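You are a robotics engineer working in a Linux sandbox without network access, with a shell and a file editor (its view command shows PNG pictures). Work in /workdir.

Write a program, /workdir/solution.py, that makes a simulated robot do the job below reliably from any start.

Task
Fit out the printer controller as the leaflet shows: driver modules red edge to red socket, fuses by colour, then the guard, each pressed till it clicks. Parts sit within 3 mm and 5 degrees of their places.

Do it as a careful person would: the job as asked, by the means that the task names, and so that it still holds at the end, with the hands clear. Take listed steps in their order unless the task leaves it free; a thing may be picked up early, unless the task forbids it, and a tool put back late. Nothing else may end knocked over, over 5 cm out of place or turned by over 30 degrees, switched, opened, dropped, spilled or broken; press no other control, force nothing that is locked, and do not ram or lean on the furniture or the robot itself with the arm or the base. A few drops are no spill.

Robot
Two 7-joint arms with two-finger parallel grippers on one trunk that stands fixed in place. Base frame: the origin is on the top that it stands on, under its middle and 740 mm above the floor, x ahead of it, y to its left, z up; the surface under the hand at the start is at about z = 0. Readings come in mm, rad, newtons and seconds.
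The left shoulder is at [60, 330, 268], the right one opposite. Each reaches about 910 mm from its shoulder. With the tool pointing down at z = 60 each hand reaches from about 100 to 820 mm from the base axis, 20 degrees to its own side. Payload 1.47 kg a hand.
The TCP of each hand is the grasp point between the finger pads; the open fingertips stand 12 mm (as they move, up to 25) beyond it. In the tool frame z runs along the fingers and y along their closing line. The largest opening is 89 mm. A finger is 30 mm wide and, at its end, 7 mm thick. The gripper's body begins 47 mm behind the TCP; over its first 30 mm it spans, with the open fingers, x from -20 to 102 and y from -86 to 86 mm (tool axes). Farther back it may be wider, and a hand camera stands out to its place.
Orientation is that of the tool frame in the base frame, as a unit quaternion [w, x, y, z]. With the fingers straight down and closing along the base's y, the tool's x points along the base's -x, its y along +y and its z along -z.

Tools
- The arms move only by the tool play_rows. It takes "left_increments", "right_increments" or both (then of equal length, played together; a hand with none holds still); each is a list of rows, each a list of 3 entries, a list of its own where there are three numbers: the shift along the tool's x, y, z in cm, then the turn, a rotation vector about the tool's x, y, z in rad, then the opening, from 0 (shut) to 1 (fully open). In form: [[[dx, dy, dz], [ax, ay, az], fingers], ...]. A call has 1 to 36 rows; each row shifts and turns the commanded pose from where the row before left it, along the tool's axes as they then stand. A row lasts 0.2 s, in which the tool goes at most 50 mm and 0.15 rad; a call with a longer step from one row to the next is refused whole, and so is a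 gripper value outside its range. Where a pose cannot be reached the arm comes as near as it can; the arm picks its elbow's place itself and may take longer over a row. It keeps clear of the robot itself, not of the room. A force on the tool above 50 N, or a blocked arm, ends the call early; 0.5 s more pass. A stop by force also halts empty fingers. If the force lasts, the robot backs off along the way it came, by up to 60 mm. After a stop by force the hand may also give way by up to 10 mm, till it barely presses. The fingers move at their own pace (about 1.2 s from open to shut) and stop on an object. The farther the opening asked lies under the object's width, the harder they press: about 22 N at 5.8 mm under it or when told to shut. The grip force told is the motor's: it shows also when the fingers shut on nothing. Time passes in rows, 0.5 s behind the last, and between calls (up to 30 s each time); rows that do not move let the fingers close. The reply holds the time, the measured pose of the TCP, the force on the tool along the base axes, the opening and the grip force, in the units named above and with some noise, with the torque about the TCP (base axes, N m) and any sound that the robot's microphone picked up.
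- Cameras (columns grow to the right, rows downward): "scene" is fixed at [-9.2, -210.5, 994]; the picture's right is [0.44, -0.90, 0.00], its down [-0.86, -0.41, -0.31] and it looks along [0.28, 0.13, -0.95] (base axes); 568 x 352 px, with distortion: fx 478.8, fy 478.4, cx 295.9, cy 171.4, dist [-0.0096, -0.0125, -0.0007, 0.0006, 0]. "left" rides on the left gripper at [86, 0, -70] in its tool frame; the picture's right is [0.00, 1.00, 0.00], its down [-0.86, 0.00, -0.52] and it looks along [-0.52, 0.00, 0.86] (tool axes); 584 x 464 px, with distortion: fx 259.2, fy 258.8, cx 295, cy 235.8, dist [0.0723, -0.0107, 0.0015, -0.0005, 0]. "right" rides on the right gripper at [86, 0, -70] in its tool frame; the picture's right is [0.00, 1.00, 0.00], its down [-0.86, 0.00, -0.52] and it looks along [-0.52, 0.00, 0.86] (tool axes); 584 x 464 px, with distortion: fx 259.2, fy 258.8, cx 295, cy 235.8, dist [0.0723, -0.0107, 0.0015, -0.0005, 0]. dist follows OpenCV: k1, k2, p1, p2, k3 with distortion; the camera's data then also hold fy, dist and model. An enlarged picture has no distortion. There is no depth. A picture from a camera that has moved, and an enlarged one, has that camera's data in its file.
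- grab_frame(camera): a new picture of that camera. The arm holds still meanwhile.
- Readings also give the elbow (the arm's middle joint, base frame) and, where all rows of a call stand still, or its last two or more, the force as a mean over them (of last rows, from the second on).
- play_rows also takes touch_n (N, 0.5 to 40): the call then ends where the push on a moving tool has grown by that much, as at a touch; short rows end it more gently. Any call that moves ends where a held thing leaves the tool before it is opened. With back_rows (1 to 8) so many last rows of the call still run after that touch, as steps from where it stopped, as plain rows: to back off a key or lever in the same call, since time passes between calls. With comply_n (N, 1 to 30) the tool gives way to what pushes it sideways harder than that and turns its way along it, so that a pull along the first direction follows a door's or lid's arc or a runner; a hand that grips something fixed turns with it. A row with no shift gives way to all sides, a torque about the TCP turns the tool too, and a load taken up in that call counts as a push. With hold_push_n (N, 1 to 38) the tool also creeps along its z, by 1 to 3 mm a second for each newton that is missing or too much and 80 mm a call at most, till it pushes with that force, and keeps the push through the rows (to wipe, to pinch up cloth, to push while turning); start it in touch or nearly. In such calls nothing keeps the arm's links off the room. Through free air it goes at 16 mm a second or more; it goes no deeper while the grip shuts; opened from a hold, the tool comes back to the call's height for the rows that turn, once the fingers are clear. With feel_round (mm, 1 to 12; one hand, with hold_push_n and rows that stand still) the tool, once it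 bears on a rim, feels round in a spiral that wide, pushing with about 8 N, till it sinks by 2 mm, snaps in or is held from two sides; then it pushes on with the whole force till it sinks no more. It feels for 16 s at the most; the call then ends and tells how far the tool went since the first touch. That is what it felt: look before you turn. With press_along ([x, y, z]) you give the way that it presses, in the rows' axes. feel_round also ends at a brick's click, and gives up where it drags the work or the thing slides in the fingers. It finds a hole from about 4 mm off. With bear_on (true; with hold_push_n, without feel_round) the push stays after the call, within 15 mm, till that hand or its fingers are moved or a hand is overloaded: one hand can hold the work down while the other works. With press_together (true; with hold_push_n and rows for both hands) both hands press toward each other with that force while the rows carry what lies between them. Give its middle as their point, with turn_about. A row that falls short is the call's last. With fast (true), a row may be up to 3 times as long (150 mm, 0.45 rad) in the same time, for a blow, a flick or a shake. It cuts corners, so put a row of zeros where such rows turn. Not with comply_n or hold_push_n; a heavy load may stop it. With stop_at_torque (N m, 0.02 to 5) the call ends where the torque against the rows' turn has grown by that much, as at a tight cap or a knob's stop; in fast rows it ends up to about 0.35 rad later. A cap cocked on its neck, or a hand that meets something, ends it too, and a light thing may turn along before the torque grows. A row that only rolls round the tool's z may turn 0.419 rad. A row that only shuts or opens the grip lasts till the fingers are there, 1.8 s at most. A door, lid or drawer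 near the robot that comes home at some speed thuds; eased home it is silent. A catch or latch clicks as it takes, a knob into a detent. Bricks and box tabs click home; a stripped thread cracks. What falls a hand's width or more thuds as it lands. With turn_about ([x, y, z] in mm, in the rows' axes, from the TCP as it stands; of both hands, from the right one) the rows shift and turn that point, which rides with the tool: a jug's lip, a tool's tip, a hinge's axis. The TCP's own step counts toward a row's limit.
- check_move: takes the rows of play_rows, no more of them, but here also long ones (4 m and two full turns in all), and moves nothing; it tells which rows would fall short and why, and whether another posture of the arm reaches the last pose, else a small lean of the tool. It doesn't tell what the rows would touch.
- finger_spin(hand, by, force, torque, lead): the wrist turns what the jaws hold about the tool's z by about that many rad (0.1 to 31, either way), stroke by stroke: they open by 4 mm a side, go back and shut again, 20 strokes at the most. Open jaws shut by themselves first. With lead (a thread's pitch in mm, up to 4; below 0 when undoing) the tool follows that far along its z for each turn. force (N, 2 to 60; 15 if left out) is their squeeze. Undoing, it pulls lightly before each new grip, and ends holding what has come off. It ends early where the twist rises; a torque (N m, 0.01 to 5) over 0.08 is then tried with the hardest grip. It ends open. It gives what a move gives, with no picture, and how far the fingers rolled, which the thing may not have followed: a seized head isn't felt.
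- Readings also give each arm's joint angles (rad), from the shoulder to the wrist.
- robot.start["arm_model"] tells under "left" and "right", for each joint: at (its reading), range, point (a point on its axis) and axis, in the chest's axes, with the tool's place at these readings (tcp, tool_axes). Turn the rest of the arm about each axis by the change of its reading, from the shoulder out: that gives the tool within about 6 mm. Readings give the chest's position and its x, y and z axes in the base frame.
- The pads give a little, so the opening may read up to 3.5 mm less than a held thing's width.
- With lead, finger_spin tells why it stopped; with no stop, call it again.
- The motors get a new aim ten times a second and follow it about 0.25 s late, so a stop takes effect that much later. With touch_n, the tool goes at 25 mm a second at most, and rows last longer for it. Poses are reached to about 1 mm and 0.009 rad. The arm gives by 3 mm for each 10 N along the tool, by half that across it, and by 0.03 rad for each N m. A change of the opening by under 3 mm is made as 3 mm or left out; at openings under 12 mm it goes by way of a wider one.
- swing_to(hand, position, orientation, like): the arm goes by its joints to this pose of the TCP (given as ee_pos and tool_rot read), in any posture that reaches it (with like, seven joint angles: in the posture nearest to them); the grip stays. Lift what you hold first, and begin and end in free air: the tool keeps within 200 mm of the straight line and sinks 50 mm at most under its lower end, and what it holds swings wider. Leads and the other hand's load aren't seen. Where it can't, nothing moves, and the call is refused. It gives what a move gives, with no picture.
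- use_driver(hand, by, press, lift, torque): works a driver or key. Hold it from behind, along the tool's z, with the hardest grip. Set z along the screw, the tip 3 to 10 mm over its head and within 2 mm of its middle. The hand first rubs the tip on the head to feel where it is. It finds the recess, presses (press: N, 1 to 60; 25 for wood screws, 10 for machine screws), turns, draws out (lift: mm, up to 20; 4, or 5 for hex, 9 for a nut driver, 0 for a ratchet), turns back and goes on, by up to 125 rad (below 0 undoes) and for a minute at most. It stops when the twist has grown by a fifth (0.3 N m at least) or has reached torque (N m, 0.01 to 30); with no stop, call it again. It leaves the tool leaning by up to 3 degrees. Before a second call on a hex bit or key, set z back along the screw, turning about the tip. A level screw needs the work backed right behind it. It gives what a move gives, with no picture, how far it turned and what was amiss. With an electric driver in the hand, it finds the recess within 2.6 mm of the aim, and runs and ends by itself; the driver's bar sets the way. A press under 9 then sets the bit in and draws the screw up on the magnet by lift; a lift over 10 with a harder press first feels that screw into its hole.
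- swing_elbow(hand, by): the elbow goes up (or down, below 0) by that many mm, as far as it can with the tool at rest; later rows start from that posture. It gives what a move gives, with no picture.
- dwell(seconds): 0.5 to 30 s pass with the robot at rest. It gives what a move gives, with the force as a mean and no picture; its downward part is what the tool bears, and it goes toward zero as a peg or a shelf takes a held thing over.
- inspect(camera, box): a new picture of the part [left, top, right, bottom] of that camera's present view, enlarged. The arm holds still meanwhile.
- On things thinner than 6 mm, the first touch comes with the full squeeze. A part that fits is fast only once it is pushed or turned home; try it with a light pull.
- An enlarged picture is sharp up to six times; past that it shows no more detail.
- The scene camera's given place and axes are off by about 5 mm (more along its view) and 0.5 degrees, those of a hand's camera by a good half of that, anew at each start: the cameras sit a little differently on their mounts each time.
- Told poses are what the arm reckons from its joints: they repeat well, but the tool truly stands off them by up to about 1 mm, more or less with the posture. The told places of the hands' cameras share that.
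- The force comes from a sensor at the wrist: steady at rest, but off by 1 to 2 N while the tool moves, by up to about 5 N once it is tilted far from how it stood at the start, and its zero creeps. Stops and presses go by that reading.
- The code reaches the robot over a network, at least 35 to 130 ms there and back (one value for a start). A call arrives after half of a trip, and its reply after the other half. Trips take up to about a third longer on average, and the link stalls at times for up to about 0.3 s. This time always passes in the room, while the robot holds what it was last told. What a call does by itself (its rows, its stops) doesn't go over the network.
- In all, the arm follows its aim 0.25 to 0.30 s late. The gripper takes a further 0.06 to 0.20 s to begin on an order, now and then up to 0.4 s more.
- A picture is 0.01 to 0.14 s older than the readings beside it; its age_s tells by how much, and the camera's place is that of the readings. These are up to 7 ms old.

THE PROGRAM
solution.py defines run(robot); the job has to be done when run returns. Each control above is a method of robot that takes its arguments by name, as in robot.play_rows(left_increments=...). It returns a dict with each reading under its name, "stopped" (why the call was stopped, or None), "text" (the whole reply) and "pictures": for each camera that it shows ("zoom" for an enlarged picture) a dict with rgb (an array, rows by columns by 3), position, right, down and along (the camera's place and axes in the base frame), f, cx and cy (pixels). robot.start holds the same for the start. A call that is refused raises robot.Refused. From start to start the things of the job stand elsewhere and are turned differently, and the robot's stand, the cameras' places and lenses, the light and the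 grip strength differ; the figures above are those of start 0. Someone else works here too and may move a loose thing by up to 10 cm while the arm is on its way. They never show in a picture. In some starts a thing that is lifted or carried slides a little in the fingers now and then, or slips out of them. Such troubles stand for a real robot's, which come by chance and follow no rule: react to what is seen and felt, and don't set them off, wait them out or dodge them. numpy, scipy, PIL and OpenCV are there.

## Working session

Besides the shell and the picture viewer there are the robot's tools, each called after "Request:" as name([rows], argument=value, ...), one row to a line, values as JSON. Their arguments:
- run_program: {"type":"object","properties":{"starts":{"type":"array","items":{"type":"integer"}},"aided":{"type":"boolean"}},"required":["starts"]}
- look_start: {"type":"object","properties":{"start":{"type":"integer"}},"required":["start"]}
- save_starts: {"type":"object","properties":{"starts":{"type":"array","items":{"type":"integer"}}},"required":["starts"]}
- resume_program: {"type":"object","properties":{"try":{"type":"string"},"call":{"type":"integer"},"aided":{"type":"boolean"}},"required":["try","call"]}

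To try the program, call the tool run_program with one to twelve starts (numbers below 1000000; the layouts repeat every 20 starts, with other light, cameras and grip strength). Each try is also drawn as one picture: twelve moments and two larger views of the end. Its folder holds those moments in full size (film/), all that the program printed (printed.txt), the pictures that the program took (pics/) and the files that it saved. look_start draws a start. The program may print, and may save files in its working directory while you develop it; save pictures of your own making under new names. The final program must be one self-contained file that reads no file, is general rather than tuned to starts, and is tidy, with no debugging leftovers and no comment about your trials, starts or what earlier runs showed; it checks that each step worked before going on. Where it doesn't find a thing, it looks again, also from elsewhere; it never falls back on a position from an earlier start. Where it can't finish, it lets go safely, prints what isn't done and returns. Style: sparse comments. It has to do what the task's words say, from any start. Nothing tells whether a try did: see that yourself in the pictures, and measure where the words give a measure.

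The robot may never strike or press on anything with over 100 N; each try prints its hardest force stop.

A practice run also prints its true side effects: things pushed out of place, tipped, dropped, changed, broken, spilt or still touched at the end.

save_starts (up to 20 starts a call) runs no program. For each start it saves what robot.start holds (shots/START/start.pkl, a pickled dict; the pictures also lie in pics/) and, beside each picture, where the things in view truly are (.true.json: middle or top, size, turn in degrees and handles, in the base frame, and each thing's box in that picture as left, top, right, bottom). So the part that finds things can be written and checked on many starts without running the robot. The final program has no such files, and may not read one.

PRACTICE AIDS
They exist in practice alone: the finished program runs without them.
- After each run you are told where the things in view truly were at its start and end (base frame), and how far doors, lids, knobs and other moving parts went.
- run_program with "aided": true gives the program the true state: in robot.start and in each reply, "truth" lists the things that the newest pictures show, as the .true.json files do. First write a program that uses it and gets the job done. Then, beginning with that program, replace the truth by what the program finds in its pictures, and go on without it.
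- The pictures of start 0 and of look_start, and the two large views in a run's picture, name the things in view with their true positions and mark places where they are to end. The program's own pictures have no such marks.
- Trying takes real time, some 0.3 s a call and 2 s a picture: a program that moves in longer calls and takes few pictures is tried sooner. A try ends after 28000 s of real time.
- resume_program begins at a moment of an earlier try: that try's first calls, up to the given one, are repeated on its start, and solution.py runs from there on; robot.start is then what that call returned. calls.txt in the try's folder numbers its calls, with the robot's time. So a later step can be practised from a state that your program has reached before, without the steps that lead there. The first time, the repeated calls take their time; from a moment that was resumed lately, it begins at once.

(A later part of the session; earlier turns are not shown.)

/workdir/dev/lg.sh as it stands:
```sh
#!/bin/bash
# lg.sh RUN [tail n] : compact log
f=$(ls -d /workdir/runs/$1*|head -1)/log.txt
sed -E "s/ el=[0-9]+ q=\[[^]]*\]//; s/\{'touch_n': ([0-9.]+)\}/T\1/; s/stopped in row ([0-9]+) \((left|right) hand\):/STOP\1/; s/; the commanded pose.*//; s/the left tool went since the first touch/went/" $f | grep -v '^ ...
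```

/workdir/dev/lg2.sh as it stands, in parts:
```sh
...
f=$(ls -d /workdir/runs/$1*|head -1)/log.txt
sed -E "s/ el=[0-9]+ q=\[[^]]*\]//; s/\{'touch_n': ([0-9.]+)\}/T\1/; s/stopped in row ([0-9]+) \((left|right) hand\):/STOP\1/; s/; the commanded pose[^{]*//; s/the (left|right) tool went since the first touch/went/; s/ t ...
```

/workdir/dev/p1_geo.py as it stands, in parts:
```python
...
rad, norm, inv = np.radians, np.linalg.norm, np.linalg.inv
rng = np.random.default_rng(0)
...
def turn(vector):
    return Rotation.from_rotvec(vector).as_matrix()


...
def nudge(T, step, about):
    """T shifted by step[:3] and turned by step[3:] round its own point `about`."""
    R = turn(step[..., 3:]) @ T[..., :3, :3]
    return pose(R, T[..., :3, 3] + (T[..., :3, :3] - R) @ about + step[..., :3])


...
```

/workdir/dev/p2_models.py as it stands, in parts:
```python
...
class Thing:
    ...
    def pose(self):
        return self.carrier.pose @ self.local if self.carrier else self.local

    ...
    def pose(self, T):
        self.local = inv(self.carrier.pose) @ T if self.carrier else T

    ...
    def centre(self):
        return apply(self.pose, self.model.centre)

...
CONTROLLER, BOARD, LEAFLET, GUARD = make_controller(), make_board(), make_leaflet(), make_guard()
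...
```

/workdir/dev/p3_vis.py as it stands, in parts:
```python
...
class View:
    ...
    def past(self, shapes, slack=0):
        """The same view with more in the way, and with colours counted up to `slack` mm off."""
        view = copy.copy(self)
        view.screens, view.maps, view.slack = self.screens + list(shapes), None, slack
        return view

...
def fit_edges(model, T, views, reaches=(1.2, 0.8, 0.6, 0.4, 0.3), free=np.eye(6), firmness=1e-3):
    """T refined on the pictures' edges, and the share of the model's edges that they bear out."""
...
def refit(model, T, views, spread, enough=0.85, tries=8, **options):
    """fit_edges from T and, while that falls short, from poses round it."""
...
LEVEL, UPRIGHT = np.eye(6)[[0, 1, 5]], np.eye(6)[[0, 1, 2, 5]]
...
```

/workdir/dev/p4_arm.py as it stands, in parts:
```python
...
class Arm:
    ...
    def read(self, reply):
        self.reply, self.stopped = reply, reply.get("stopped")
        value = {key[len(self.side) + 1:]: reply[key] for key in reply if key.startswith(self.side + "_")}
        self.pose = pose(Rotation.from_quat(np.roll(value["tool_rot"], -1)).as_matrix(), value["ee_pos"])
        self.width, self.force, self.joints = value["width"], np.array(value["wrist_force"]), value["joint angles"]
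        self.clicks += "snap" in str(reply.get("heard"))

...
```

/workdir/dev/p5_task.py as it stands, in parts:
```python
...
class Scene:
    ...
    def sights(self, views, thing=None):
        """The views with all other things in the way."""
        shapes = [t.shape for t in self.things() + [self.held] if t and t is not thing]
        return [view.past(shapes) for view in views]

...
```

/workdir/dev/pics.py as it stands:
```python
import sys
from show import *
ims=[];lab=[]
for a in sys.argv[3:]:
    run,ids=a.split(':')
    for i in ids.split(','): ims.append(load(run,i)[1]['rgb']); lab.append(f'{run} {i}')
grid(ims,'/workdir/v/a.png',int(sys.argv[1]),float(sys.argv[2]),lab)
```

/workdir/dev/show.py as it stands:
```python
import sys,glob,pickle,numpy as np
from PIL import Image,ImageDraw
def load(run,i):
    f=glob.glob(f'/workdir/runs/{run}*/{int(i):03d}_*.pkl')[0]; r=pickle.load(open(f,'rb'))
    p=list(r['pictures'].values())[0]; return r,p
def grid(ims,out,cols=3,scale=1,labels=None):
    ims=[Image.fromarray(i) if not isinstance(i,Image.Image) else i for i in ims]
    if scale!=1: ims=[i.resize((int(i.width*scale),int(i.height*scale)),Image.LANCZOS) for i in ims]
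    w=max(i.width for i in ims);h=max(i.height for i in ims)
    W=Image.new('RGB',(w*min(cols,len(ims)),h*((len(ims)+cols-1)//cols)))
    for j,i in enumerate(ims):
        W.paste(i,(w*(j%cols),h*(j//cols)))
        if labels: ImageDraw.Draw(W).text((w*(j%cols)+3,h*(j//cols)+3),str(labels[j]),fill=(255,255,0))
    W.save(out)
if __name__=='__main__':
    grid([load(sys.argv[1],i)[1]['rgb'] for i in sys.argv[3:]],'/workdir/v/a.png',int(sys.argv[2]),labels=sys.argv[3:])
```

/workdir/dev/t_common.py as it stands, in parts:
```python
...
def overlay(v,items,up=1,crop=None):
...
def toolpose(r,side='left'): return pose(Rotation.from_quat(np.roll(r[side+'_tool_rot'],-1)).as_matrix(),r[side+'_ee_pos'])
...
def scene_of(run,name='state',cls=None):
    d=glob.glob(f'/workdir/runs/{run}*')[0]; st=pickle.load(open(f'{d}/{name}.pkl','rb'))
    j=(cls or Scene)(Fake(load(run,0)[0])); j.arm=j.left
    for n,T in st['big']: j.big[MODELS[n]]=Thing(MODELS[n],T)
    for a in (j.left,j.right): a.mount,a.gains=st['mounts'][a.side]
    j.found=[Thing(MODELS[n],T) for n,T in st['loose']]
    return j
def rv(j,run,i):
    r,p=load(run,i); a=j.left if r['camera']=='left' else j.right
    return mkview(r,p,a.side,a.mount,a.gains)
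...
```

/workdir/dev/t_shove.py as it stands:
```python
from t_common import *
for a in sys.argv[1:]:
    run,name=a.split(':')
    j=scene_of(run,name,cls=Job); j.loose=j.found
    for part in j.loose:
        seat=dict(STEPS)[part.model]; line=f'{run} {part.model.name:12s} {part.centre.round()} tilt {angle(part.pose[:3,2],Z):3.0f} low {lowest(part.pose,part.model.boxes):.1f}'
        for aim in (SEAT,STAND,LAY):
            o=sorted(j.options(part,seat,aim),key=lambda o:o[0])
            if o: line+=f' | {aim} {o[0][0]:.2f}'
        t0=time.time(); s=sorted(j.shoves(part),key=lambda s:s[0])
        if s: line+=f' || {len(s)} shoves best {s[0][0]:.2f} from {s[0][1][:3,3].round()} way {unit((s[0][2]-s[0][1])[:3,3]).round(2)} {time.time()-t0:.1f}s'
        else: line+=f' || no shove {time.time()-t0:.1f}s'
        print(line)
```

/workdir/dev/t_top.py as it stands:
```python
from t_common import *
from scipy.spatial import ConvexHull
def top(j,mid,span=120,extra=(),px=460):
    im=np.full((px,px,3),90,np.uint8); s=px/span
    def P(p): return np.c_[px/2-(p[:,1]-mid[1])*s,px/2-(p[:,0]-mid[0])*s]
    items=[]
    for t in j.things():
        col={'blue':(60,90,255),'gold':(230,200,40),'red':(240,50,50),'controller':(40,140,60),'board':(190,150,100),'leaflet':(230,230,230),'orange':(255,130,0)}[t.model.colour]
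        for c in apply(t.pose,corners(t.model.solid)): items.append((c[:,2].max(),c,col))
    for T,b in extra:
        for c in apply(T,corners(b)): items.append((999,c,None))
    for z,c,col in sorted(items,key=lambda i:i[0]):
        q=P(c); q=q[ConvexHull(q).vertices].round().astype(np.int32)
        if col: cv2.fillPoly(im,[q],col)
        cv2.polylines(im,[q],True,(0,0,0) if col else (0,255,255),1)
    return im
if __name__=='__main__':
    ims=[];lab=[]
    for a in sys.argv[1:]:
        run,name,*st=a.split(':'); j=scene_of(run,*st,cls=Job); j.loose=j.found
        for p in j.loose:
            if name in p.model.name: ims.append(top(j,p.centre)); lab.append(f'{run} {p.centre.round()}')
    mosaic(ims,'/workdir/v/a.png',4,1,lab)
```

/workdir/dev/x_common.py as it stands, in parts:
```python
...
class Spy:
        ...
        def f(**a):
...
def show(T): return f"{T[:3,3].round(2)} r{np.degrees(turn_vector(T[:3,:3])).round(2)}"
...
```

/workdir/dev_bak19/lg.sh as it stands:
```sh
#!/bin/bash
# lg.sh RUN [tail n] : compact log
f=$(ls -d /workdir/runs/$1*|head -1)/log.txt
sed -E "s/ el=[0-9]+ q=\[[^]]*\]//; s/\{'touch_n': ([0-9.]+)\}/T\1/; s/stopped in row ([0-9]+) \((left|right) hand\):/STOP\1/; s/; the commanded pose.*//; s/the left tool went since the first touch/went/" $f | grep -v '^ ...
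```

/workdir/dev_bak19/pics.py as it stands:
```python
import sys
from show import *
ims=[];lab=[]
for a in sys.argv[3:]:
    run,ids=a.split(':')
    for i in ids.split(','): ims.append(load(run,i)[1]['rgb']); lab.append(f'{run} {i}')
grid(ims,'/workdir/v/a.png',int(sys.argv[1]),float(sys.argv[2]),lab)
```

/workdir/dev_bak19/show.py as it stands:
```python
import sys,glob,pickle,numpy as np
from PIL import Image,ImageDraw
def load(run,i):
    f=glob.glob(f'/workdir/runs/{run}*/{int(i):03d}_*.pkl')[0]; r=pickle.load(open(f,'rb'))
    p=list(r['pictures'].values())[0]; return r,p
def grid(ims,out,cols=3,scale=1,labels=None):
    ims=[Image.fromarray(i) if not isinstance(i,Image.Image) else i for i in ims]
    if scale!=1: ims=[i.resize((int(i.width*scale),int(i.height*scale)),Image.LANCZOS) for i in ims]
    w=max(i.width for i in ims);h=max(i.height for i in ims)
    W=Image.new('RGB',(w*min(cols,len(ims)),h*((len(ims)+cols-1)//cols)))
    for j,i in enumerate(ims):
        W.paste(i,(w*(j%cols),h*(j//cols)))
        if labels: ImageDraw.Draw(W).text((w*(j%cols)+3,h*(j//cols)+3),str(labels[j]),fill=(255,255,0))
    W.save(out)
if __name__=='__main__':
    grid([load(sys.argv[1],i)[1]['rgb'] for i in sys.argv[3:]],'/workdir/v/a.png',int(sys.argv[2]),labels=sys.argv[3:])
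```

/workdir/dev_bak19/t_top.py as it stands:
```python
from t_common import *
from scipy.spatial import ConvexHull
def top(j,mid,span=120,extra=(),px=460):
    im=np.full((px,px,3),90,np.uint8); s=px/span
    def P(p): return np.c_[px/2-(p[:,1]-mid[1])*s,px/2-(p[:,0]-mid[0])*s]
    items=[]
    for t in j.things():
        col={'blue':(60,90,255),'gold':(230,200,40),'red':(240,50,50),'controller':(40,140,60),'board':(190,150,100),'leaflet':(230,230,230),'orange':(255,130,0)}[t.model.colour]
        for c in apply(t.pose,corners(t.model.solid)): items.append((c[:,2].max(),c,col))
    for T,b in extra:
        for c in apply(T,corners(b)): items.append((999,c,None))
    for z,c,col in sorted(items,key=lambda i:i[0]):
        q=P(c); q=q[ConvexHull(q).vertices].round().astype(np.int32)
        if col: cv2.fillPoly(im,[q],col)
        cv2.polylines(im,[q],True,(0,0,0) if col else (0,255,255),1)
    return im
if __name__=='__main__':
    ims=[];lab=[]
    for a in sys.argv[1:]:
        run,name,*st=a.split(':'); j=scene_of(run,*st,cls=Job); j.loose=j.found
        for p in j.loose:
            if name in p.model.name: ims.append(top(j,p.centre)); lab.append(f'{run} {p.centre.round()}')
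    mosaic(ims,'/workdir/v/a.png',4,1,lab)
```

```bash
cd /workdir/dev; f() { W=175 ./lg.sh $1 | grep -B$3 -A$4 -m1 "$2" | sed -E 's/ t=[0-9.]+//; s/the force on the tool changed.*//; s/ +/ /g' | cut -c1-140; echo; }; f 021_start22 "not where it was set down" 22 3;  f 021_start22 "does not lie in the fingers" 16 12; f 021_start22 "gold module is no longer" 5 0; f 021_start27 "blue module is no longer" 4 0; f 021_start27 "red fuse is no longer" 22 0
```

```text
[637] l 5 p=[372.7, 86.5, 53.8] w=19.1/22 F=[-0.3, 0.6, 0.2] 
 track red fuse 0.91 d=[-0.01 0.02 0.01] 0.7deg zoom#141
< check_held 0s G [-11.8 -0.3 26.4] turned 1.4
 refit board 0.63 d=[-0.04 0.17 -0.01] 0.0deg zoom#141
[639] l 3 T4 p=[374.5, 87.8, 51.8] w=19.1/22 F=[-0.4, 0.7, 0.1] 
[640] l 6 p=[374.6, 87.1, 51.8] w=19.1/22 F=[-0.3, 0.6, 0.1] 
[641] l 6 p=[374.7, 87.0, 52.2] w=19.1/22 F=[-0.2, 0.6, 0.1] 
[642] l 6 p=[374.6, 87.0, 51.9] w=19.1/22 F=[-0.5, 0.5, 0.1] 
[643] l 6 p=[374.9, 86.1, 51.9] w=19.1/22 F=[-0.4, 0.7, 0.0] 
[644] l 6 p=[374.7, 86.2, 51.9] w=19.1/22 F=[-0.1, 0.5, 0.0] 
 track red fuse 0.83 d=[-0.01 0.04 -0.01] 0.6deg zoom#142
< check_held 0s G [-11.8 -0.3 26.4] turned 1.4
 refit board 0.64 d=[ 0.03 -0.1 -0.02] 0.1deg zoom#142
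< line_up 21s miss [-0.2 0.28 -9.59] 0.2deg
 height 9.59
[646] l 13 T3.5 p=[373.8, 86.0, 41.5] w=19.1/22 F=[-0.2, 0.6, -0.1] 
 height -0.81
[647] l 4 p=[373.8, 86.1, 41.6] w=28.4/0 F=[-0.3, 0.6, 0.0] 
[648] l 7 p=[374.2, 86.4, 66.4] w=28.4/0 F=[-0.3, 0.7, 0.0] 
[650] l 27 p=[331.2, 68.6, 137.4] w=88.9/0 F=[0.0, 0.3, -0.2] 
[653] l 19 p=[371.6, 73.6, 137.9] w=88.9/0 F=[0.0, 0.4, 0.0] 
[656] l 19 p=[358.1, 111.4, 137.5] w=88.9/0 F=[0.0, 0.2, 0.0] 
!!! TROUBLE in stand_fuse: the part is not where it was set down z#145
[658] l 4 p=[358.2, 111.3, 137.6] w=88.9/0 F=[0.1, 0.1, -0.2] 
[659] l 7 p=[357.7, 110.6, 162.3] w=88.9/0 F=[0.0, 0.4, -0.1] 
[660] l 6 p=[358.0, 110.9, 192.8] w=88.9/0 F=[0.1, 0.2, 0.2] 

[713] l 27 p=[323.2, 67.6, 137.1] w=88.9/0 F=[0.2, 0.3, 0.1] 
[716] l 19 p=[363.5, 72.1, 137.6] w=88.9/0 F=[0.2, 0.2, -0.1] 
 find red fuse 2 [342. 84. 23.] 0.83 131 tilt 1 zoom#158
< stand_fuse 67s 
< deliver 80s 
< use 0s 
< plan 3s red fuse at [343. 86. 24.] tilt 1 -> seat axis 1 w 5.4 open 14.4 lean 1 twist -49 hold at [ 5. 0. 17.4] phi 0
[720] l 11 p=[342.6, 90.1, 79.1] w=14.7/0 F=[0.1, 0.3, 0.0] 
[721] l 5 T5 p=[342.9, 90.2, 68.3] w=14.7/0 F=[0.1, 0.4, -0.1] 
 track red fuse 0.97 d=[ 0.5 0.22 -0.02] 0.2deg zoom#159
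[723] l 6 T4 p=[343.1, 90.9, 52.7] w=14.7/0 F=[0.2, 0.4, 0.0] 
[724] l 12 T3.5 p=[343.5, 91.0, 43.9] w=14.7/0 F=[0.1, 0.4, 0.1] 
[725] l 4 p=[343.5, 91.0, 43.9] w=5.3/21 F=[-0.1, 0.5, -0.1] 
[726] l 7 p=[343.2, 90.8, 69.3] w=5.3/22 F=[0.0, 0.4, -0.1] 
[727] l 5 p=[342.8, 90.6, 89.2] w=5.3/22 F=[0.2, 0.4, 0.0] 
 track red fuse 0.36 d=[-0.03 0.04 0.04] 0.2deg zoom#160
!!! TROUBLE in check_held: the red fuse does not lie in the fingers as it should z#160
[729] l 7 p=[342.7, 90.6, 114.0] w=5.3/22 F=[0.0, 0.5, 0.0] 
[730] l 6 p=[342.5, 90.2, 144.2] w=5.3/21 F=[0.0, 0.3, -0.1] 
[732] l 19 p=[270.2, -0.8, 330.1] w=5.3/21 F=[-0.1, 0.4, -0.1] 
 locate controller 0.64 51 [278. -72. 39.] zoom#162
 locate leaflet 0.96 57 [ 427. -216. 0.] zoom#162
 locate board 0.87 81 [287. 115. 9.] zoom#162
 track red fuse 0.47 d=[ 1.77 -0.79 -2.25] 6.4deg zoom#163
< check_held 15s G [ 3. -1.1 20. ] turned 6.2
< recover 44s 
< use 0s 
[738] l 27 p=[331.4, -59.6, 105.3] w=5.3/22 F=[-0.1, 0.4, -0.2] 
 track red fuse 0.44 d=[-0.86 0.57 -1.94] 0.3deg zoom#164

< use 0s 
< plan 4s gold module at [182. 154. 7.] tilt 98 -> stand axis 1 w 15.0 open 24.0 lean 58 twist -127 hold at [-9. 0. 27.5] phi 40
[310] l 26 p=[200.0, 154.1, 81.5] w=24.0/0 F=[-0.8, 0.8, 0.7] 
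[311] l 8 T5 p=[200.0, 155.0, 54.2] w=24.0/0 F=[-0.9, 0.9, 0.4] 
 track gold module 0.00 d=[0. 0. 0.] 0.0deg zoom#63
!!! TROUBLE in pick: the gold module is no longer where it was z#63

< plan 12s blue module at [230. 53. 16.] tilt 97 -> lay axis 1 w 20.4 open 29.4 lean 33 twist -6 hold at [-5. 0. 23.7] phi 130
[174] l 11 p=[222.7, 69.0, 84.1] w=29.6/0 F=[0.3, 0.2, 0.6] 
[175] l 6 T5 p=[222.4, 68.3, 65.0] w=29.6/0 F=[0.2, 0.1, 0.5] 
 track blue module 0.00 d=[ 0. 0. -0.] 0.0deg zoom#37
!!! TROUBLE in pick: the blue module is no longer where it was z#37

< use 0s 
< plan 2s NONE
[410] l 19 p=[284.0, -39.4, 119.1] w=0.0/21 F=[0.1, -0.2, 0.3] 
[411] l 14 T5 p=[284.0, -39.8, 59.6] w=0.0/22 F=[0.0, -0.1, 0.3] 
 track red fuse 0.79 d=[ 0.18 0.01 -0.06] 0.6deg zoom#83
[413] l 6 T4 p=[284.2, -39.9, 44.0] w=0.0/22 F=[-0.1, -0.2, 0.4] 
[414] l 6 p=[284.0, -39.8, 43.8] w=0.0/21 F=[0.1, -0.1, 0.2] 
[415] l 6 p=[284.0, -40.0, 44.5] w=0.0/22 F=[0.2, -0.3, 0.3] 
[416] l 12 T3.5 p=[283.9, -40.1, 34.5] w=0.0/22 F=[0.2, -0.1, 0.6] 
[417] l 19 T3.5 p=[312.0, -24.5, 34.5] w=0.0/22 F=[-0.1, -0.1, 0.1] 
[418] l 9 p=[311.8, -24.7, 60.5] w=0.0/21 F=[0.0, -0.2, 0.3] 
[420] l 20 p=[309.0, -27.2, 120.6] w=88.7/0 F=[0.2, -0.2, 0.1] 
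[423] l 19 p=[348.4, -30.1, 164.6] w=88.7/0 F=[0.0, -0.3, 0.2] 
[424] l 11 T5 p=[349.1, -29.7, 121.0] w=88.7/0 F=[0.1, -0.2, 0.4] 
 find red fuse 2 [312. -28. 3.] 0.93 217 tilt 86 zoom#85
< shove 46s 
< take 48s 
< use 0s 
< plan 2s NONE
[428] l 19 p=[298.9, -56.2, 79.6] w=0.0/20 F=[0.1, -0.2, 0.1] 
[429] l 8 T5 p=[299.0, -56.1, 54.1] w=0.0/20 F=[0.2, -0.4, 0.4] 
 track red fuse 0.20 d=[-0.42 0.11 0.02] 0.1deg zoom#86
!!! TROUBLE in shove: the red fuse is no longer where it was z#86
```

```bash
cd /workdir/dev; python3 pics.py 4 0.6 021_start22:143,144,145,160,163,63 021_start27:37,86; W=175 ./lg.sh 021_start22 | grep -A75 -m1 "not where it was set down" | grep -E "find|plan" | cut -c1-140; python3 t_top.py 021_start27:red:trouble87; cp ../v/a.png ../v/b.png;  python3 pics.py 4 0.6 021_start22:143,144,145,160,163,63 021_start27:37,86
```

```text
   find red fuse 2 [391.  76.   5.] 0.88 219 tilt 87 zoom#149
   find blue fuse 2 [344. 143.  24.] 0.77 76 tilt 0 zoom#151
< plan 4s red fuse at [390.  77.   3.] tilt 87 -> stand axis 0 w 19.2 open 28.2 lean 52 twist -83 hold at [-12.    0.   24.5] phi 35
   find red fuse 2 [342.  84.  23.] 0.83 131 tilt 1 zoom#158
< plan 3s red fuse at [343.  86.  24.] tilt 1 -> seat axis 1 w 5.4 open 14.4 lean 1 twist -49 hold at [ 5.   0.  17.4] phi 0
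```

View /workdir/v/a.png

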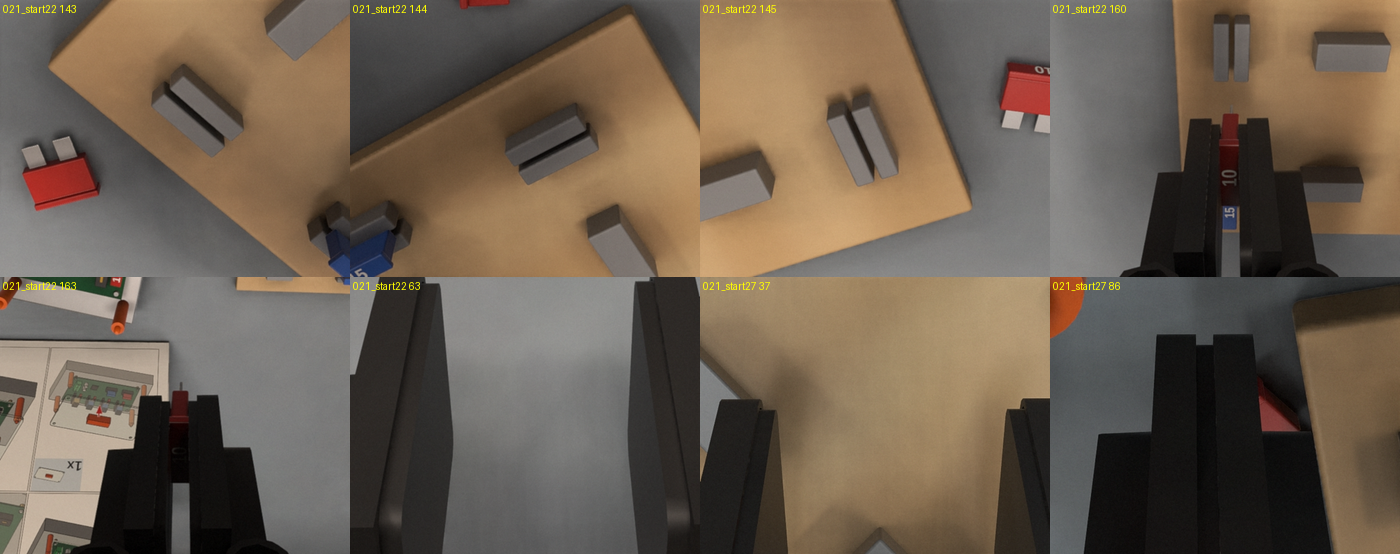

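```bash
cd /workdir/dev; ls ../runs/021_start25/plan*.pkl | sed 's/.*plan//' | sort -n | tr '\n' ' '; python3 t_shove.py 021_start25:plan102 021_start25:plan106 021_start25:plan141 2>&1 | cut -c1-150; cat > t_stand.py <<'E'
from t_common import *
import re
for run in sys.argv[1:]:
    L=open(glob.glob(f'/workdir/runs/{run}*/log.txt')[0]).read().split('\n'); on=False; out=[]
    for i,l in enumerate(L):
        if l.startswith('> stand_fuse'): on=True; out.append('\n  ')
        if l.startswith(('< stand_fuse','!!!')): on=False
        if on and l.startswith('< line_up'):
            z=int(re.findall(r'zoom#(\d+)',''.join(L[i-5:i]))[-1]); r=load(run,z)[0]
            b=[t for t in r['truth'] if t['name']=='module board'][0]; 
            tcp=np.array(r['left_ee_pos']); f=min([t for t in r['truth'] if 'fuse' in t['name']],key=lambda t:norm(t['centre']-tcp))
            R=turn(Z*rad(b['turn'] if 'turn' in b else b['yaw'])); d=(np.array(f['centre'])-b['centre'])@R
            hs=[x.split()[1] for x in L[i:i+8] if 'height' in x]
            out.append(f"y{d[1]:.1f} z{f['centre'][2]} h{hs[1]} |")
    print(run,' '.join(out))
E
python3 -c "
from t_common import *
print([t for t in load('021_start22',142)[0]['truth'] if 'fuse' in t['name'] or 'board' in t['name']])"
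```

```text
19.pkl 25.pkl 39.pkl 44.pkl 50.pkl 54.pkl 60.pkl 66.pkl 72.pkl 78.pkl 83.pkl 88.pkl 93.pkl 102.pkl 106.pkl 111.pkl 115.pkl 118.pkl 121.pkl 124.pkl 127.pkl 130.pkl 141.pkl 149.pkl 157.pkl 021_start25 blue fuse    [ 137. -116.    7.] tilt 180 low 0.5 || 569 shoves best 0.21 from [ 127. -133.   29.] way [0.5  0.87 0.  ] 3.5s
021_start25 blue fuse    [144. -89.   7.] tilt 179 low 0.3 || 1034 shoves best 0.05 from [ 135. -106.   26.] way [0.5  0.87 0.  ] 4.7s
021_start25 blue fuse    [ 101. -179.    7.] tilt 179 low 0.9 || 905 shoves best 0.05 from [  91. -195.   27.] way [0.5  0.87 0.  ] 4.7s
[{'name': 'red blade fuse', 'centre': [351.0, 86.0, 31.0], 'size': [19.0, 5.0, 19.0], 'yaw': -90.0, 'tilt': 0, 'foot_top_z': [21.0, 41.0]}, {'name': 'blue blade fuse', 'centre': [345.0, 145.0, 20.0], 'size': [19.0, 5.0, 19.0], 'yaw': -90.0, 'tilt': 0, 'foot_top_z': [11.0, 30.0]}, {'name': 'board guard', 'centre': [248.0, -365.0, 20.0], 'size': [182.0, 104.0, 22.0], 'yaw': -71.0, 'tilt': 0, 'foot_top_z': [9.0, 31.0]}, {'name': 'module board', 'centre': [290.0, 115.0, 10.0], 'size': [130.0, 150.0, 19.0], 'yaw': -90.0, 'tilt': 0, 'foot_top_z': [0.0, 19.0]}, {'name': 'guard board', 'centre': [288.0, -304.0, 5.0], 'size': [196.0, 120.0, 9.0], 'yaw': -87.0, 'tilt': 0, 'foot_top_z': [0.0, 9.0]}]
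```

```bash
cd /workdir/dev; cat > t_b2.py <<'E'
from t_common import *
ims=[];lab=[]
for run,name,k in (('021_start22','trouble146',142),('021_start22','trouble119',118),('021_start27','trouble143',142)):
    j=scene_of(run,name,cls=Job); v=rv(j,run,k); T=j.big[BOARD].pose
    tr=[t for t in load(run,k)[0]['truth'] if t['name']=='module board'][0]
    print(run,show(T),tr['centre'],tr['yaw'],[ (t['name'],t['centre']) for t in load(run,k)[0]['truth'] if 'fuse' in t['name']])
    ims.append(overlay(v,[(BOARD,T)],1)); lab.append(f'{run} {k}')
    res=[]
    for n in range(60):
        S=nudge(T,rng.normal(size=4)@(UPRIGHT*(3,3,1,0,0,.01)),0*Z)
        F,s=fit_edges(BOARD,S,[v],reaches=(3,2,1.3,.8,.5,.4),free=UPRIGHT,firmness=3); res.append((s,F))
    res.sort(key=lambda r:-r[0])
    for s,F in res[:12:2]: print('  ',f'{s:.2f}',show(F))
    ims.append(overlay(v,[(BOARD,res[0][1])],1)); lab.append('best')
mosaic(ims,'/workdir/v/a.png',3,.85,labels=lab)
E
python3 t_b2.py; grep "locate board" ../runs/021_start22/log.txt ../runs/021_start27/log.txt | cut -c20-
```

```text
021_start22 [293.57 115.95   9.93] r[  0.     0.   -89.44] [290.0, 115.0, 10.0] -90.0 [('red blade fuse', [351.0, 86.0, 31.0]), ('blue blade fuse', [345.0, 145.0, 20.0])]
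   0.41 [294.04 115.55  10.24] r[  0.     0.   -88.77]
   0.37 [291.73 113.02   9.37] r[  0.     0.   -88.16]
   0.36 [292.16 114.91   9.68] r[  0.     0.   -88.48]
   0.35 [296.26 117.    10.7 ] r[ -0.    -0.   -90.03]
   0.35 [289.9  114.22   8.98] r[  0.     0.   -88.39]
   0.33 [293.97 114.07  10.02] r[  0.     0.   -89.22]
021_start22 [292.5  113.56  10.25] r[  0.     0.   -89.14] [290.0, 115.0, 10.0] -90.0 [('red blade fuse', [350.0, 86.0, 31.0]), ('blue blade fuse', [345.0, 145.0, 20.0])]
   0.46 [290.5  114.11   9.41] r[  0.     0.   -88.29]
   0.41 [292.29 115.91   9.98] r[  0.     0.   -89.55]
   0.40 [291.1  115.34   9.34] r[  0.     0.   -89.29]
   0.37 [291.41 114.06  10.03] r[  0.     0.   -88.06]
   0.34 [292.01 118.08  10.23] r[  0.    0.  -88.8]
   0.33 [292.44 115.05  10.22] r[  0.     0.   -88.82]
021_start27 [235.44  39.75   7.63] r[  -0.     -0.   -109.31] [238.0, 38.0, 10.0] -109.0 [('red blade fuse', [213.0, -123.0, 51.0]), ('blue blade fuse', [298.0, 49.0, 28.0])]
   0.54 [238.06  37.95   8.86] r[  -0.     -0.   -109.09]
   0.50 [233.96  40.67   6.79] r[  -0.    -0.  -109.3]
   0.48 [238.34  38.27   8.85] r[  -0.     -0.   -109.39]
   0.46 [237.93  38.28   8.94] r[  -0.     -0.   -109.54]
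   0.42 [236.18  37.69   8.53] r[  -0.     -0.   -110.55]
   0.39 [233.26  36.23   7.05] r[  -0.     -0.   -109.09]
/log.txt:   locate board 0.84 54 [288. 112.   9.] zoom#1
/log.txt:   locate board 0.78 57 [289. 114.   9.] zoom#6
/log.txt:   locate board 0.88 81 [288. 115.   9.] zoom#65
/log.txt:   locate board 0.89 81 [289. 115.   9.] zoom#77
/log.txt:   locate board 0.84 81 [288. 115.   9.] zoom#120
/log.txt:   locate board 0.89 81 [289. 115.   9.] zoom#126
/log.txt:   locate board 0.88 81 [287. 115.   9.] zoom#147
/log.txt:   locate board 0.87 81 [287. 115.   9.] zoom#162
/log.txt:   locate board 0.86 81 [286. 114.   9.] zoom#169
/log.txt:   locate board 0.63 104 [239.  39.   9.] zoom#1
/log.txt:   locate board 0.73 103 [237.  38.   9.] zoom#6
/log.txt:   locate board 0.95 59 [238.  39.   9.] zoom#39
/log.txt:   locate board 0.79 109 [237.  38.   9.] zoom#88
/log.txt:   locate board 0.90 111 [237.  38.   9.] zoom#96
/log.txt:   locate board 0.85 107 [238.  38.   9.] zoom#127
/log.txt:   locate board 0.96 63 [238.  40.   9.] zoom#144
```

View /workdir/v/a.png

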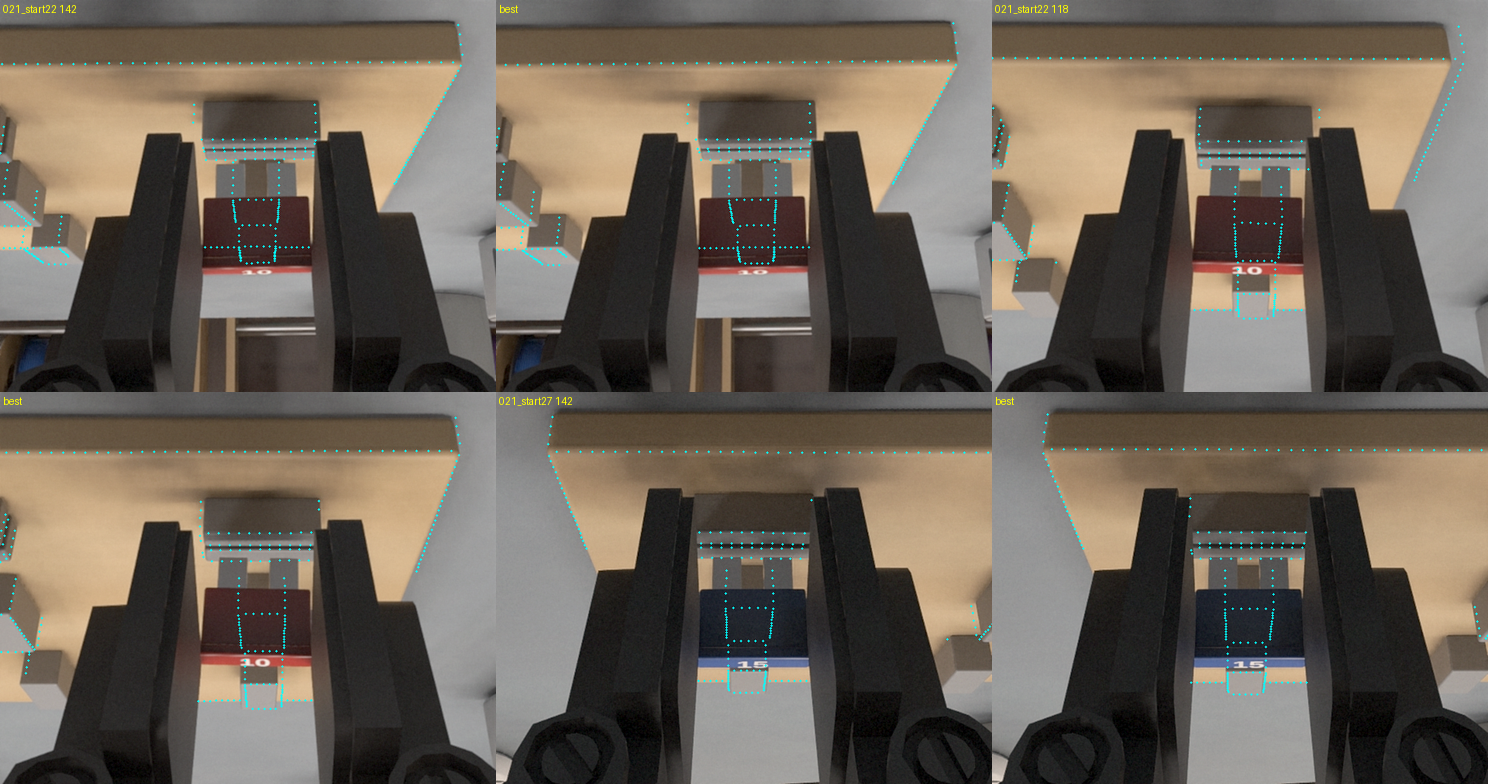

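```bash
cd /workdir/dev; cat > t_b3.py <<'E'
from t_common import *
import re
for d in sorted(glob.glob('/workdir/runs/0[12][19]_*')):
    run=os.path.basename(d)
    if not os.path.exists(d+'/log.txt'): continue
    L=open(d+'/log.txt').read().split('\n'); first=False; name=None
    for i,l in enumerate(L):
        if l.startswith('> stand_fuse'): first=True
        if l.startswith('> plan'): name='plan'+l.split('#')[1]
        if first and 'refit board' in l:
            first=False; k=int(l.split('#')[1])
            j=scene_of(run,name,cls=Job); j.loose=[t for t in j.found if 'fuse' not in t.model.name or t.centre[2]>15]
            b=j.big[BOARD]; tr=[t for t in load(run,k)[0]['truth'] if t['name']=='module board'][0]
            out=[]
            for free,z in ((UPRIGHT,.4),(LEVEL,0)):
                T=b.pose.copy(); T[2,3]=8.8; o=''
                for kk in (k,k+1):
                    v=rv(j,run,kk); r=load(run,kk)[0]; tool=toolpose(r)
                    v=v.past([(tool,np.array([[-12,0,27,11,10,11.]]))])
                    T,s=refit(BOARD,T,j.sights([v],b),UPRIGHT*(2,2,z,0,0,.008),tries=20,reaches=(3,2,1.3,.8,.5,.4),free=free,firmness=3 if z else .3)
                    e=(T[:3,3]-(*tr['centre'][:2],8.8))@T[:3,:3]; o+=f' {s:.2f} {e.round(1)}'
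                out.append(o)
            print(run,k,'start',((b.pose[:3,3]-(*tr['centre'][:2],8.8))@T[:3,:3]).round(1),'|',' |'.join(out))
E
python3 t_b3.py
```

```text
019_start22 138 start [ 0.4 -1.2  0. ] |  0.61 [-0.3 -0.4 -0.6] 0.56 [ 0.6 -2.  -0.7] | 0.53 [0.3 0.4 0. ] 0.64 [ 0.5 -0.5  0. ]
019_start22 160 start [ 0.1 -1.8  0. ] |  0.78 [ 1.1 -2.2  0.3] 0.92 [ 0.5 -1.  -0.3] | 0.79 [ 0.8 -1.4  0. ] 0.89 [ 0.7 -1.5  0. ]
019_start24 103 start [ 0.5  0.8 -0. ] |  0.68 [1.1 2.5 0.8] 0.79 [0.8 3.  0.8] | 0.61 [0.3 0.9 0. ] 0.86 [ 0.4 -0.1  0. ]
019_start24 123 start [-0.2 -0.3 -0.2] |  0.71 [-0.2 -0.5 -0.4] 0.73 [-0.2 -0.6 -0.7] | 0.68 [-0.3 -0.1  0. ] 0.68 [-0.8  0.3  0. ]
021_start0 71 start [-0.9 -2.6  0. ] |  0.74 [ 0.  -0.5 -0.3] 0.81 [-0.1 -0.5 -0.3] | 0.78 [ 0.1 -0.7  0. ] 0.78 [-0.1 -1.2  0. ]
021_start22 106 start [ 2.5 -2.2  0. ] |  0.50 [-0.1 -1.6 -0.3] 0.59 [ 0.1 -1.4 -0.5] | 0.57 [ 0.3 -0.1  0. ] 0.62 [0.4 0.4 0. ]
021_start22 133 start [ 0.3 -1.7  0. ] |  0.54 [-0.1 -1.5 -0.6] 0.69 [ 0.3 -0.8 -0.7] | 0.49 [-0.2 -1.   0. ] 0.65 [ 0.  -0.9  0. ]
021_start22 154 start [ 0.4 -1.7  0. ] |  0.60 [-0.1 -1.5 -0.4] 0.56 [ 0.4 -1.8 -0.7] | 0.52 [ 0.1 -0.3  0. ] 0.61 [ 0.3 -0.2  0. ]
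021_start23 82 start [0.5 0.1 0. ] |  0.75 [ 0.2  0.2 -0.3] 0.82 [ 0.4  0.2 -0.5] | 0.67 [0.3 1.4 0. ] 0.58 [1.4 1.4 0. ]
021_start24 120 start [ 0.5  0.3 -0. ] |  0.64 [ 0.3 -1.4 -1.5] 0.63 [-1.2 -0.5 -0.9] | 0.62 [0.6 1.  0. ] 0.72 [1.1 1.7 0. ]
021_start24 138 start [ 0.5  0.9 -0.3] |  0.77 [ 0.5 -0.2 -1. ] 0.77 [ 0.6 -0.2 -1. ] | 0.60 [0.3 1.1 0. ] 0.73 [0.5 1.3 0. ]
021_start27 108 start [-1.5  1.1 -0. ] |  0.82 [-0.3 -0.2 -0.4] 0.60 [-0.5 -0.2 -0.2] | 0.64 [-0.5  0.3  0. ] 0.70 [-0.4 -0.3  0. ]
021_start27 132 start [-0.1 -1.5 -0.8] |  0.88 [-0.5 -1.1 -0.7] 0.82 [-0.4 -1.2 -0.5] | 0.60 [-0.4 -0.1  0. ] 0.76 [-0.4 -0.5  0. ]
```

```bash
cd /workdir/dev; f() { W=260 ./lg.sh $1 | grep -B$3 -A$4 -m1 "$2" | sed -E 's/ t=[0-9.]+//; s/the force on the tool changed.*//; s/ +/ /g' | cut -c1-${5:-140}; echo; }; f 021_start24 "TROUBLE.*near the other" 7 9; f 021_start0 "TROUBLE.*right arm was" 6 9; f 021_start25 "TROUBLE in put_aside" 15 0 200;  f 021_start24 "TROUBLE.*not in its seat" 42 0 110; grep -h "^   track" ../runs/021_*/log.txt | head -0; for m in module fuse guard; do grep -h -B1 -E "^< check_held|TROUBLE in check_held" ../runs/021_*/log.txt | grep "track.*$m" | awk '{print $4}' | sort -n | awk '{a[NR]=$1} END{print NR, a[1],a[2],a[3],a[4],a[5],a[6],a[int(NR/10)],a[int(NR/4)],a[int(NR/2)]}'; done
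```

```text
[589] l 10 {'hold_push_n': 20, 'feel_round': 2.5} p=[153.8, -216.6, 81.2] w=14.8/27 F=[-0.8, -0.8, 1.6] STOP10 it sank and bears again, or i
[590] l 4 p=[153.8, -216.6, 81.2] w=23.9/0 F=[-1.0, -0.6, 1.0] 
[591] l 7 p=[154.0, -216.8, 106.1] w=23.9/0 F=[-0.5, -0.6, 0.5] 
< insert 55s 
< deliver 66s 
[592] check: ['row 6, 7, 8, 9, 10 (row 6: the arm would meet the other arm; short by 8.0 mm and 0.332 rad; no clear posture reaches the last
[594] l 19 p=[155.5, -222.3, 122.6] w=88.3/0 F=[-0.8, -0.5, 0.8] STOP7 the arm was blocked (arm near the other arm)
!!! TROUBLE in is_home: the left arm was stopped: STOP7 the arm was blocked (arm near the other arm)
[595] l 4 p=[155.4, -222.4, 122.7] w=88.3/0 F=[-0.4, -0.5, 0.7] {'stops so far': 1}
[596] l 7 p=[155.6, -222.3, 148.4] w=88.3/0 F=[-0.9, -0.6, 0.5] {'stops so far': 1}
[597] l 6 p=[155.5, -222.4, 177.8] w=88.3/0 F=[-0.2, -0.7, 0.6] {'stops so far': 1}
[599] l 27 p=[270.0, 0.4, 329.5] w=88.3/0 F=[-0.3, -0.2, 0.5] {'stops so far': 1}
 locate controller 0.73 55 [ 195. -191. 39.] zoom#104
 locate leaflet 0.82 54 [ 394. -258. 0.] zoom#104
 locate board 0.83 117 [282. 38. 9.] zoom#104
< recover 26s 
< use 0s 

< take 48s 
[637] r 28 p=[304.4, -178.3, 132.4] w=13.9/20 F=[-0.8, 0.2, -1.1] 
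 track orange guard 0.57 d=[ 0.08 0.17 -1.94] 3.3deg zoom#126
< check_held 1s G [ 0.1 0.1 20.2] turned 3.3
 refit controller 0.76 d=[ 0.08 -0.14 0.13] 0.1deg zoom#126
[641] r 7 T4 p=[303.9, -177.6, 116.9] w=13.9/20 F=[-0.8, 0.2, -0.9] STOP7 
!!! TROUBLE in line_up: the right arm was stopped: STOP7 
[642] r 7 p=[304.5, -177.5, 141.7] w=13.9/20 F=[-0.6, 0.3, -1.1] 
[643] r 6 p=[304.3, -177.8, 172.3] w=13.9/20 F=[-0.7, 0.3, -1.1] 
[645] r 25 p=[330.7, -600.3, 94.4] w=13.9/20 F=[-0.8, 0.5, -1.0] 
[646] r 7 T5 p=[330.2, -599.9, 70.0] w=13.9/20 F=[-1.0, 0.4, -0.9] 
[647] r 36 T3.5 p=[330.4, -600.1, 43.4] w=13.9/20 F=[-1.0, 0.2, -0.4] STOP30 
[648] r 4 p=[330.3, -600.1, 43.4] w=23.6/0 F=[-0.9, 0.3, -0.1] 
[649] r 7 p=[330.4, -599.7, 67.9] w=23.6/0 F=[-0.9, 0.3, -0.2] 
[651] r 19 p=[346.7, -580.4, 124.0] w=88.7/0 F=[-0.8, 0.1, -0.1] 
[654] r 19 p=[345.6, -620.0, 124.1] w=88.7/0 F=[-0.9, 0.4, -0.1] 

< plan 29s blue module at [238. 65. 17.] tilt 97 -> lay axis 2 w 23.0 open 32.0 lean 7 twist -19 hold at [ 5. 0. 21.4] phi 90
[106] l 11 p=[241.0, 70.3, 120.1] w=32.0/0 F=[0.2, 0.4, -0.1] 
[107] l 14 T5 p=[241.2, 70.0, 63.8] w=32.0/0 F=[0.0, 0.3, 0.2] 
 track blue module 0.96 d=[-0.06 -0.22 -0.16] 1.0deg zoom#25
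[109] l 6 T4 p=[241.3, 69.5, 48.2] w=32.0/0 F=[0.1, 0.6, 0.2] 
[110] l 6 p=[241.7, 70.2, 48.5] w=32.0/0 F=[0.5, 0.5, 0.2] 
[111] l 16 T3.5 p=[241.4, 70.0, 34.6] w=32.0/0 F=[0.3, 0.2, 0.5] 
[112] l 4 p=[241.4, 69.9, 34.7] w=22.8/20 F=[0.3, 0.4, 0.9] 
[113] l 7 p=[241.3, 70.3, 59.3] w=22.8/20 F=[-0.2, 0.0, -0.4] 
[114] l 4 p=[241.4, 70.5, 79.7] w=22.8/20 F=[0.2, 0.2, 0.4] 
 track blue module 0.66 d=[-0.01 -0.05 -0.06] 1.0deg zoom#26
< check_held 2s G [ 4.5 0. 17.6] turned 0.1
< pick 26s 
< take 56s 
[117] l 19 p=[382.0, 317.9, 79.2] w=13.1/0 F=[-0.3, 0.3, 0.2] STOP17 the held thing left the tool
!!! TROUBLE in put_aside: the left arm was stopped: STOP17 the held thing left the tool

[393] l 5 p=[392.0, 285.0, 83.3] w=15.3/27 F=[0.0, -0.7, 1.0] 
 track blue module 0.86 d=[ 0.05 -0.04 -0.05] 0.3deg zoom#69
< check_held 1s G [-0.1 0.2 21.8] turned 0.1
< pick 21s 
< take 25s 
[397] l 27 p=[181.3, -215.3, 108.9] w=14.8/27 F=[-0.1, -0.8, 0.5] 
 track blue module 0.85 d=[-0.02 -0.06 -0.02] 0.1deg zoom#70
< check_held 0s G [-0.1 0.2 21.8] turned 0.1
 refit controller 0.92 d=[ 0.2 -0.13 0.05] 0.1deg zoom#70
[399] l 7 T4 p=[181.6, -215.4, 90.2] w=14.8/27 F=[0.0, -0.9, 0.3] 
 track blue module 0.86 d=[-0.03 -0.02 -0.02] 0.2deg zoom#71
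< check_held 0s G [-0.1 0.2 21.8] turned 0.1
 refit controller 0.92 d=[0.03 0.23 0.02] 0.1deg zoom#71
< line_up 5s miss [ 0.03 0.1 -9.85] 0.3deg
 height 9.85
[401] l 13 T3.5 p=[181.8, -216.4, 86.5] w=14.8/27 F=[0.0, -1.0, 1.3] STOP8 
[402] l 3 p=[181.8, -216.4, 86.6] w=14.8/27 F=[0.1, -0.8, 1.2] 
[403] l 3 p=[181.6, -215.8, 87.4] w=14.8/27 F=[-0.2, -0.5, 1.3] 
[404] l 3 p=[181.6, -215.8, 87.4] w=14.8/27 F=[-0.2, -0.6, 1.3] 
 height 7.05
[405] l 4 p=[181.6, -216.1, 87.1] w=14.8/28 F=[-0.2, -1.4, 2.5] 
[406] l 4 p=[181.6, -215.9, 86.2] w=14.8/27 F=[-0.3, -0.6, 4.3] 
[407] l 3 p=[181.7, -216.0, 86.0] w=14.8/27 F=[-0.5, 0.2, 5.0] 
[408] l 3 p=[181.7, -216.1, 86.0] w=14.8/27 F=[-0.4, 1.4, 7.4] 
[409] l 3 p=[181.6, -215.6, 85.9] w=14.8/27 F=[-0.1, -2.2, 4.2] 
[410] l 3 p=[181.6, -215.8, 85.7] w=14.8/27 F=[-0.6, 0.8, 6.7] 
 height 5.35
[411] l 4 p=[181.7, -215.1, 86.0] w=14.8/28 F=[-0.6, -1.2, 3.6] 
[412] l 3 p=[181.7, -215.0, 86.1] w=14.8/27 F=[-0.4, -1.3, 1.6] 
[413] l 10 {'hold_push_n': 20, 'feel_round': 2.5} p=[181.9, -215.0, 79.8] w=14.8/28 F=[0.1, -1.2, 1.4] STOP10 
[414] l 4 p=[181.9, -215.1, 79.8] w=23.9/0 F=[-0.5, -0.9, 0.6] 
[415] l 7 p=[181.9, -215.2, 105.1] w=23.9/0 F=[-0.3, -0.8, 0.7] 
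< insert 51s 
< deliver 57s 
[416] check: ['row 6, 7, 8, 9 (row 6: the arm would meet the other arm; short by 9.0 mm and 0.0 rad; no clear 
[417] check: ['row 3, 4, 5, 6, 7, 8, 9, 10 (row 3: the arm would meet the other arm; short by 6.0 mm and 0.157
[418] check: ['row 2, 3, 4, 5, 6, 7, 8, 9, 10 (row 2: the arm would meet the other arm; short by 2.0 mm and 0.
[419] check: ['row 4, 5, 6, 7, 8, 9 (row 4: the arm would meet the other arm; short by 5.0 mm and 0.07 rad; no
[420] check: ['row 3, 4, 5, 6, 7, 8, 9, 10 (row 3: the arm would meet the other arm; short by 9.0 mm and 0.332
[422] l 11 p=[161.9, -200.2, 173.2] w=88.8/0 F=[-0.2, -0.8, 0.6] 
 refit controller 0.97 d=[ 0.27 -0.22 0.11] 0.0deg zoom#72
[424] check: ['row 3, 4, 5, 6, 7, 8, 9 (row 3: the arm would meet the other arm; short by 4.0 mm and 0.646 rad
!!! TROUBLE in is_home: the blue module is not in its seat z#72

143 0.49 0.50 0.54 0.54 0.54 0.55 0.74 0.79 0.86
132 0.36 0.43 0.44 0.44 0.47 0.48 0.61 0.75 0.84
15 0.56 0.57 0.59 0.60 0.62 0.63 0.56 0.59 0.65
```

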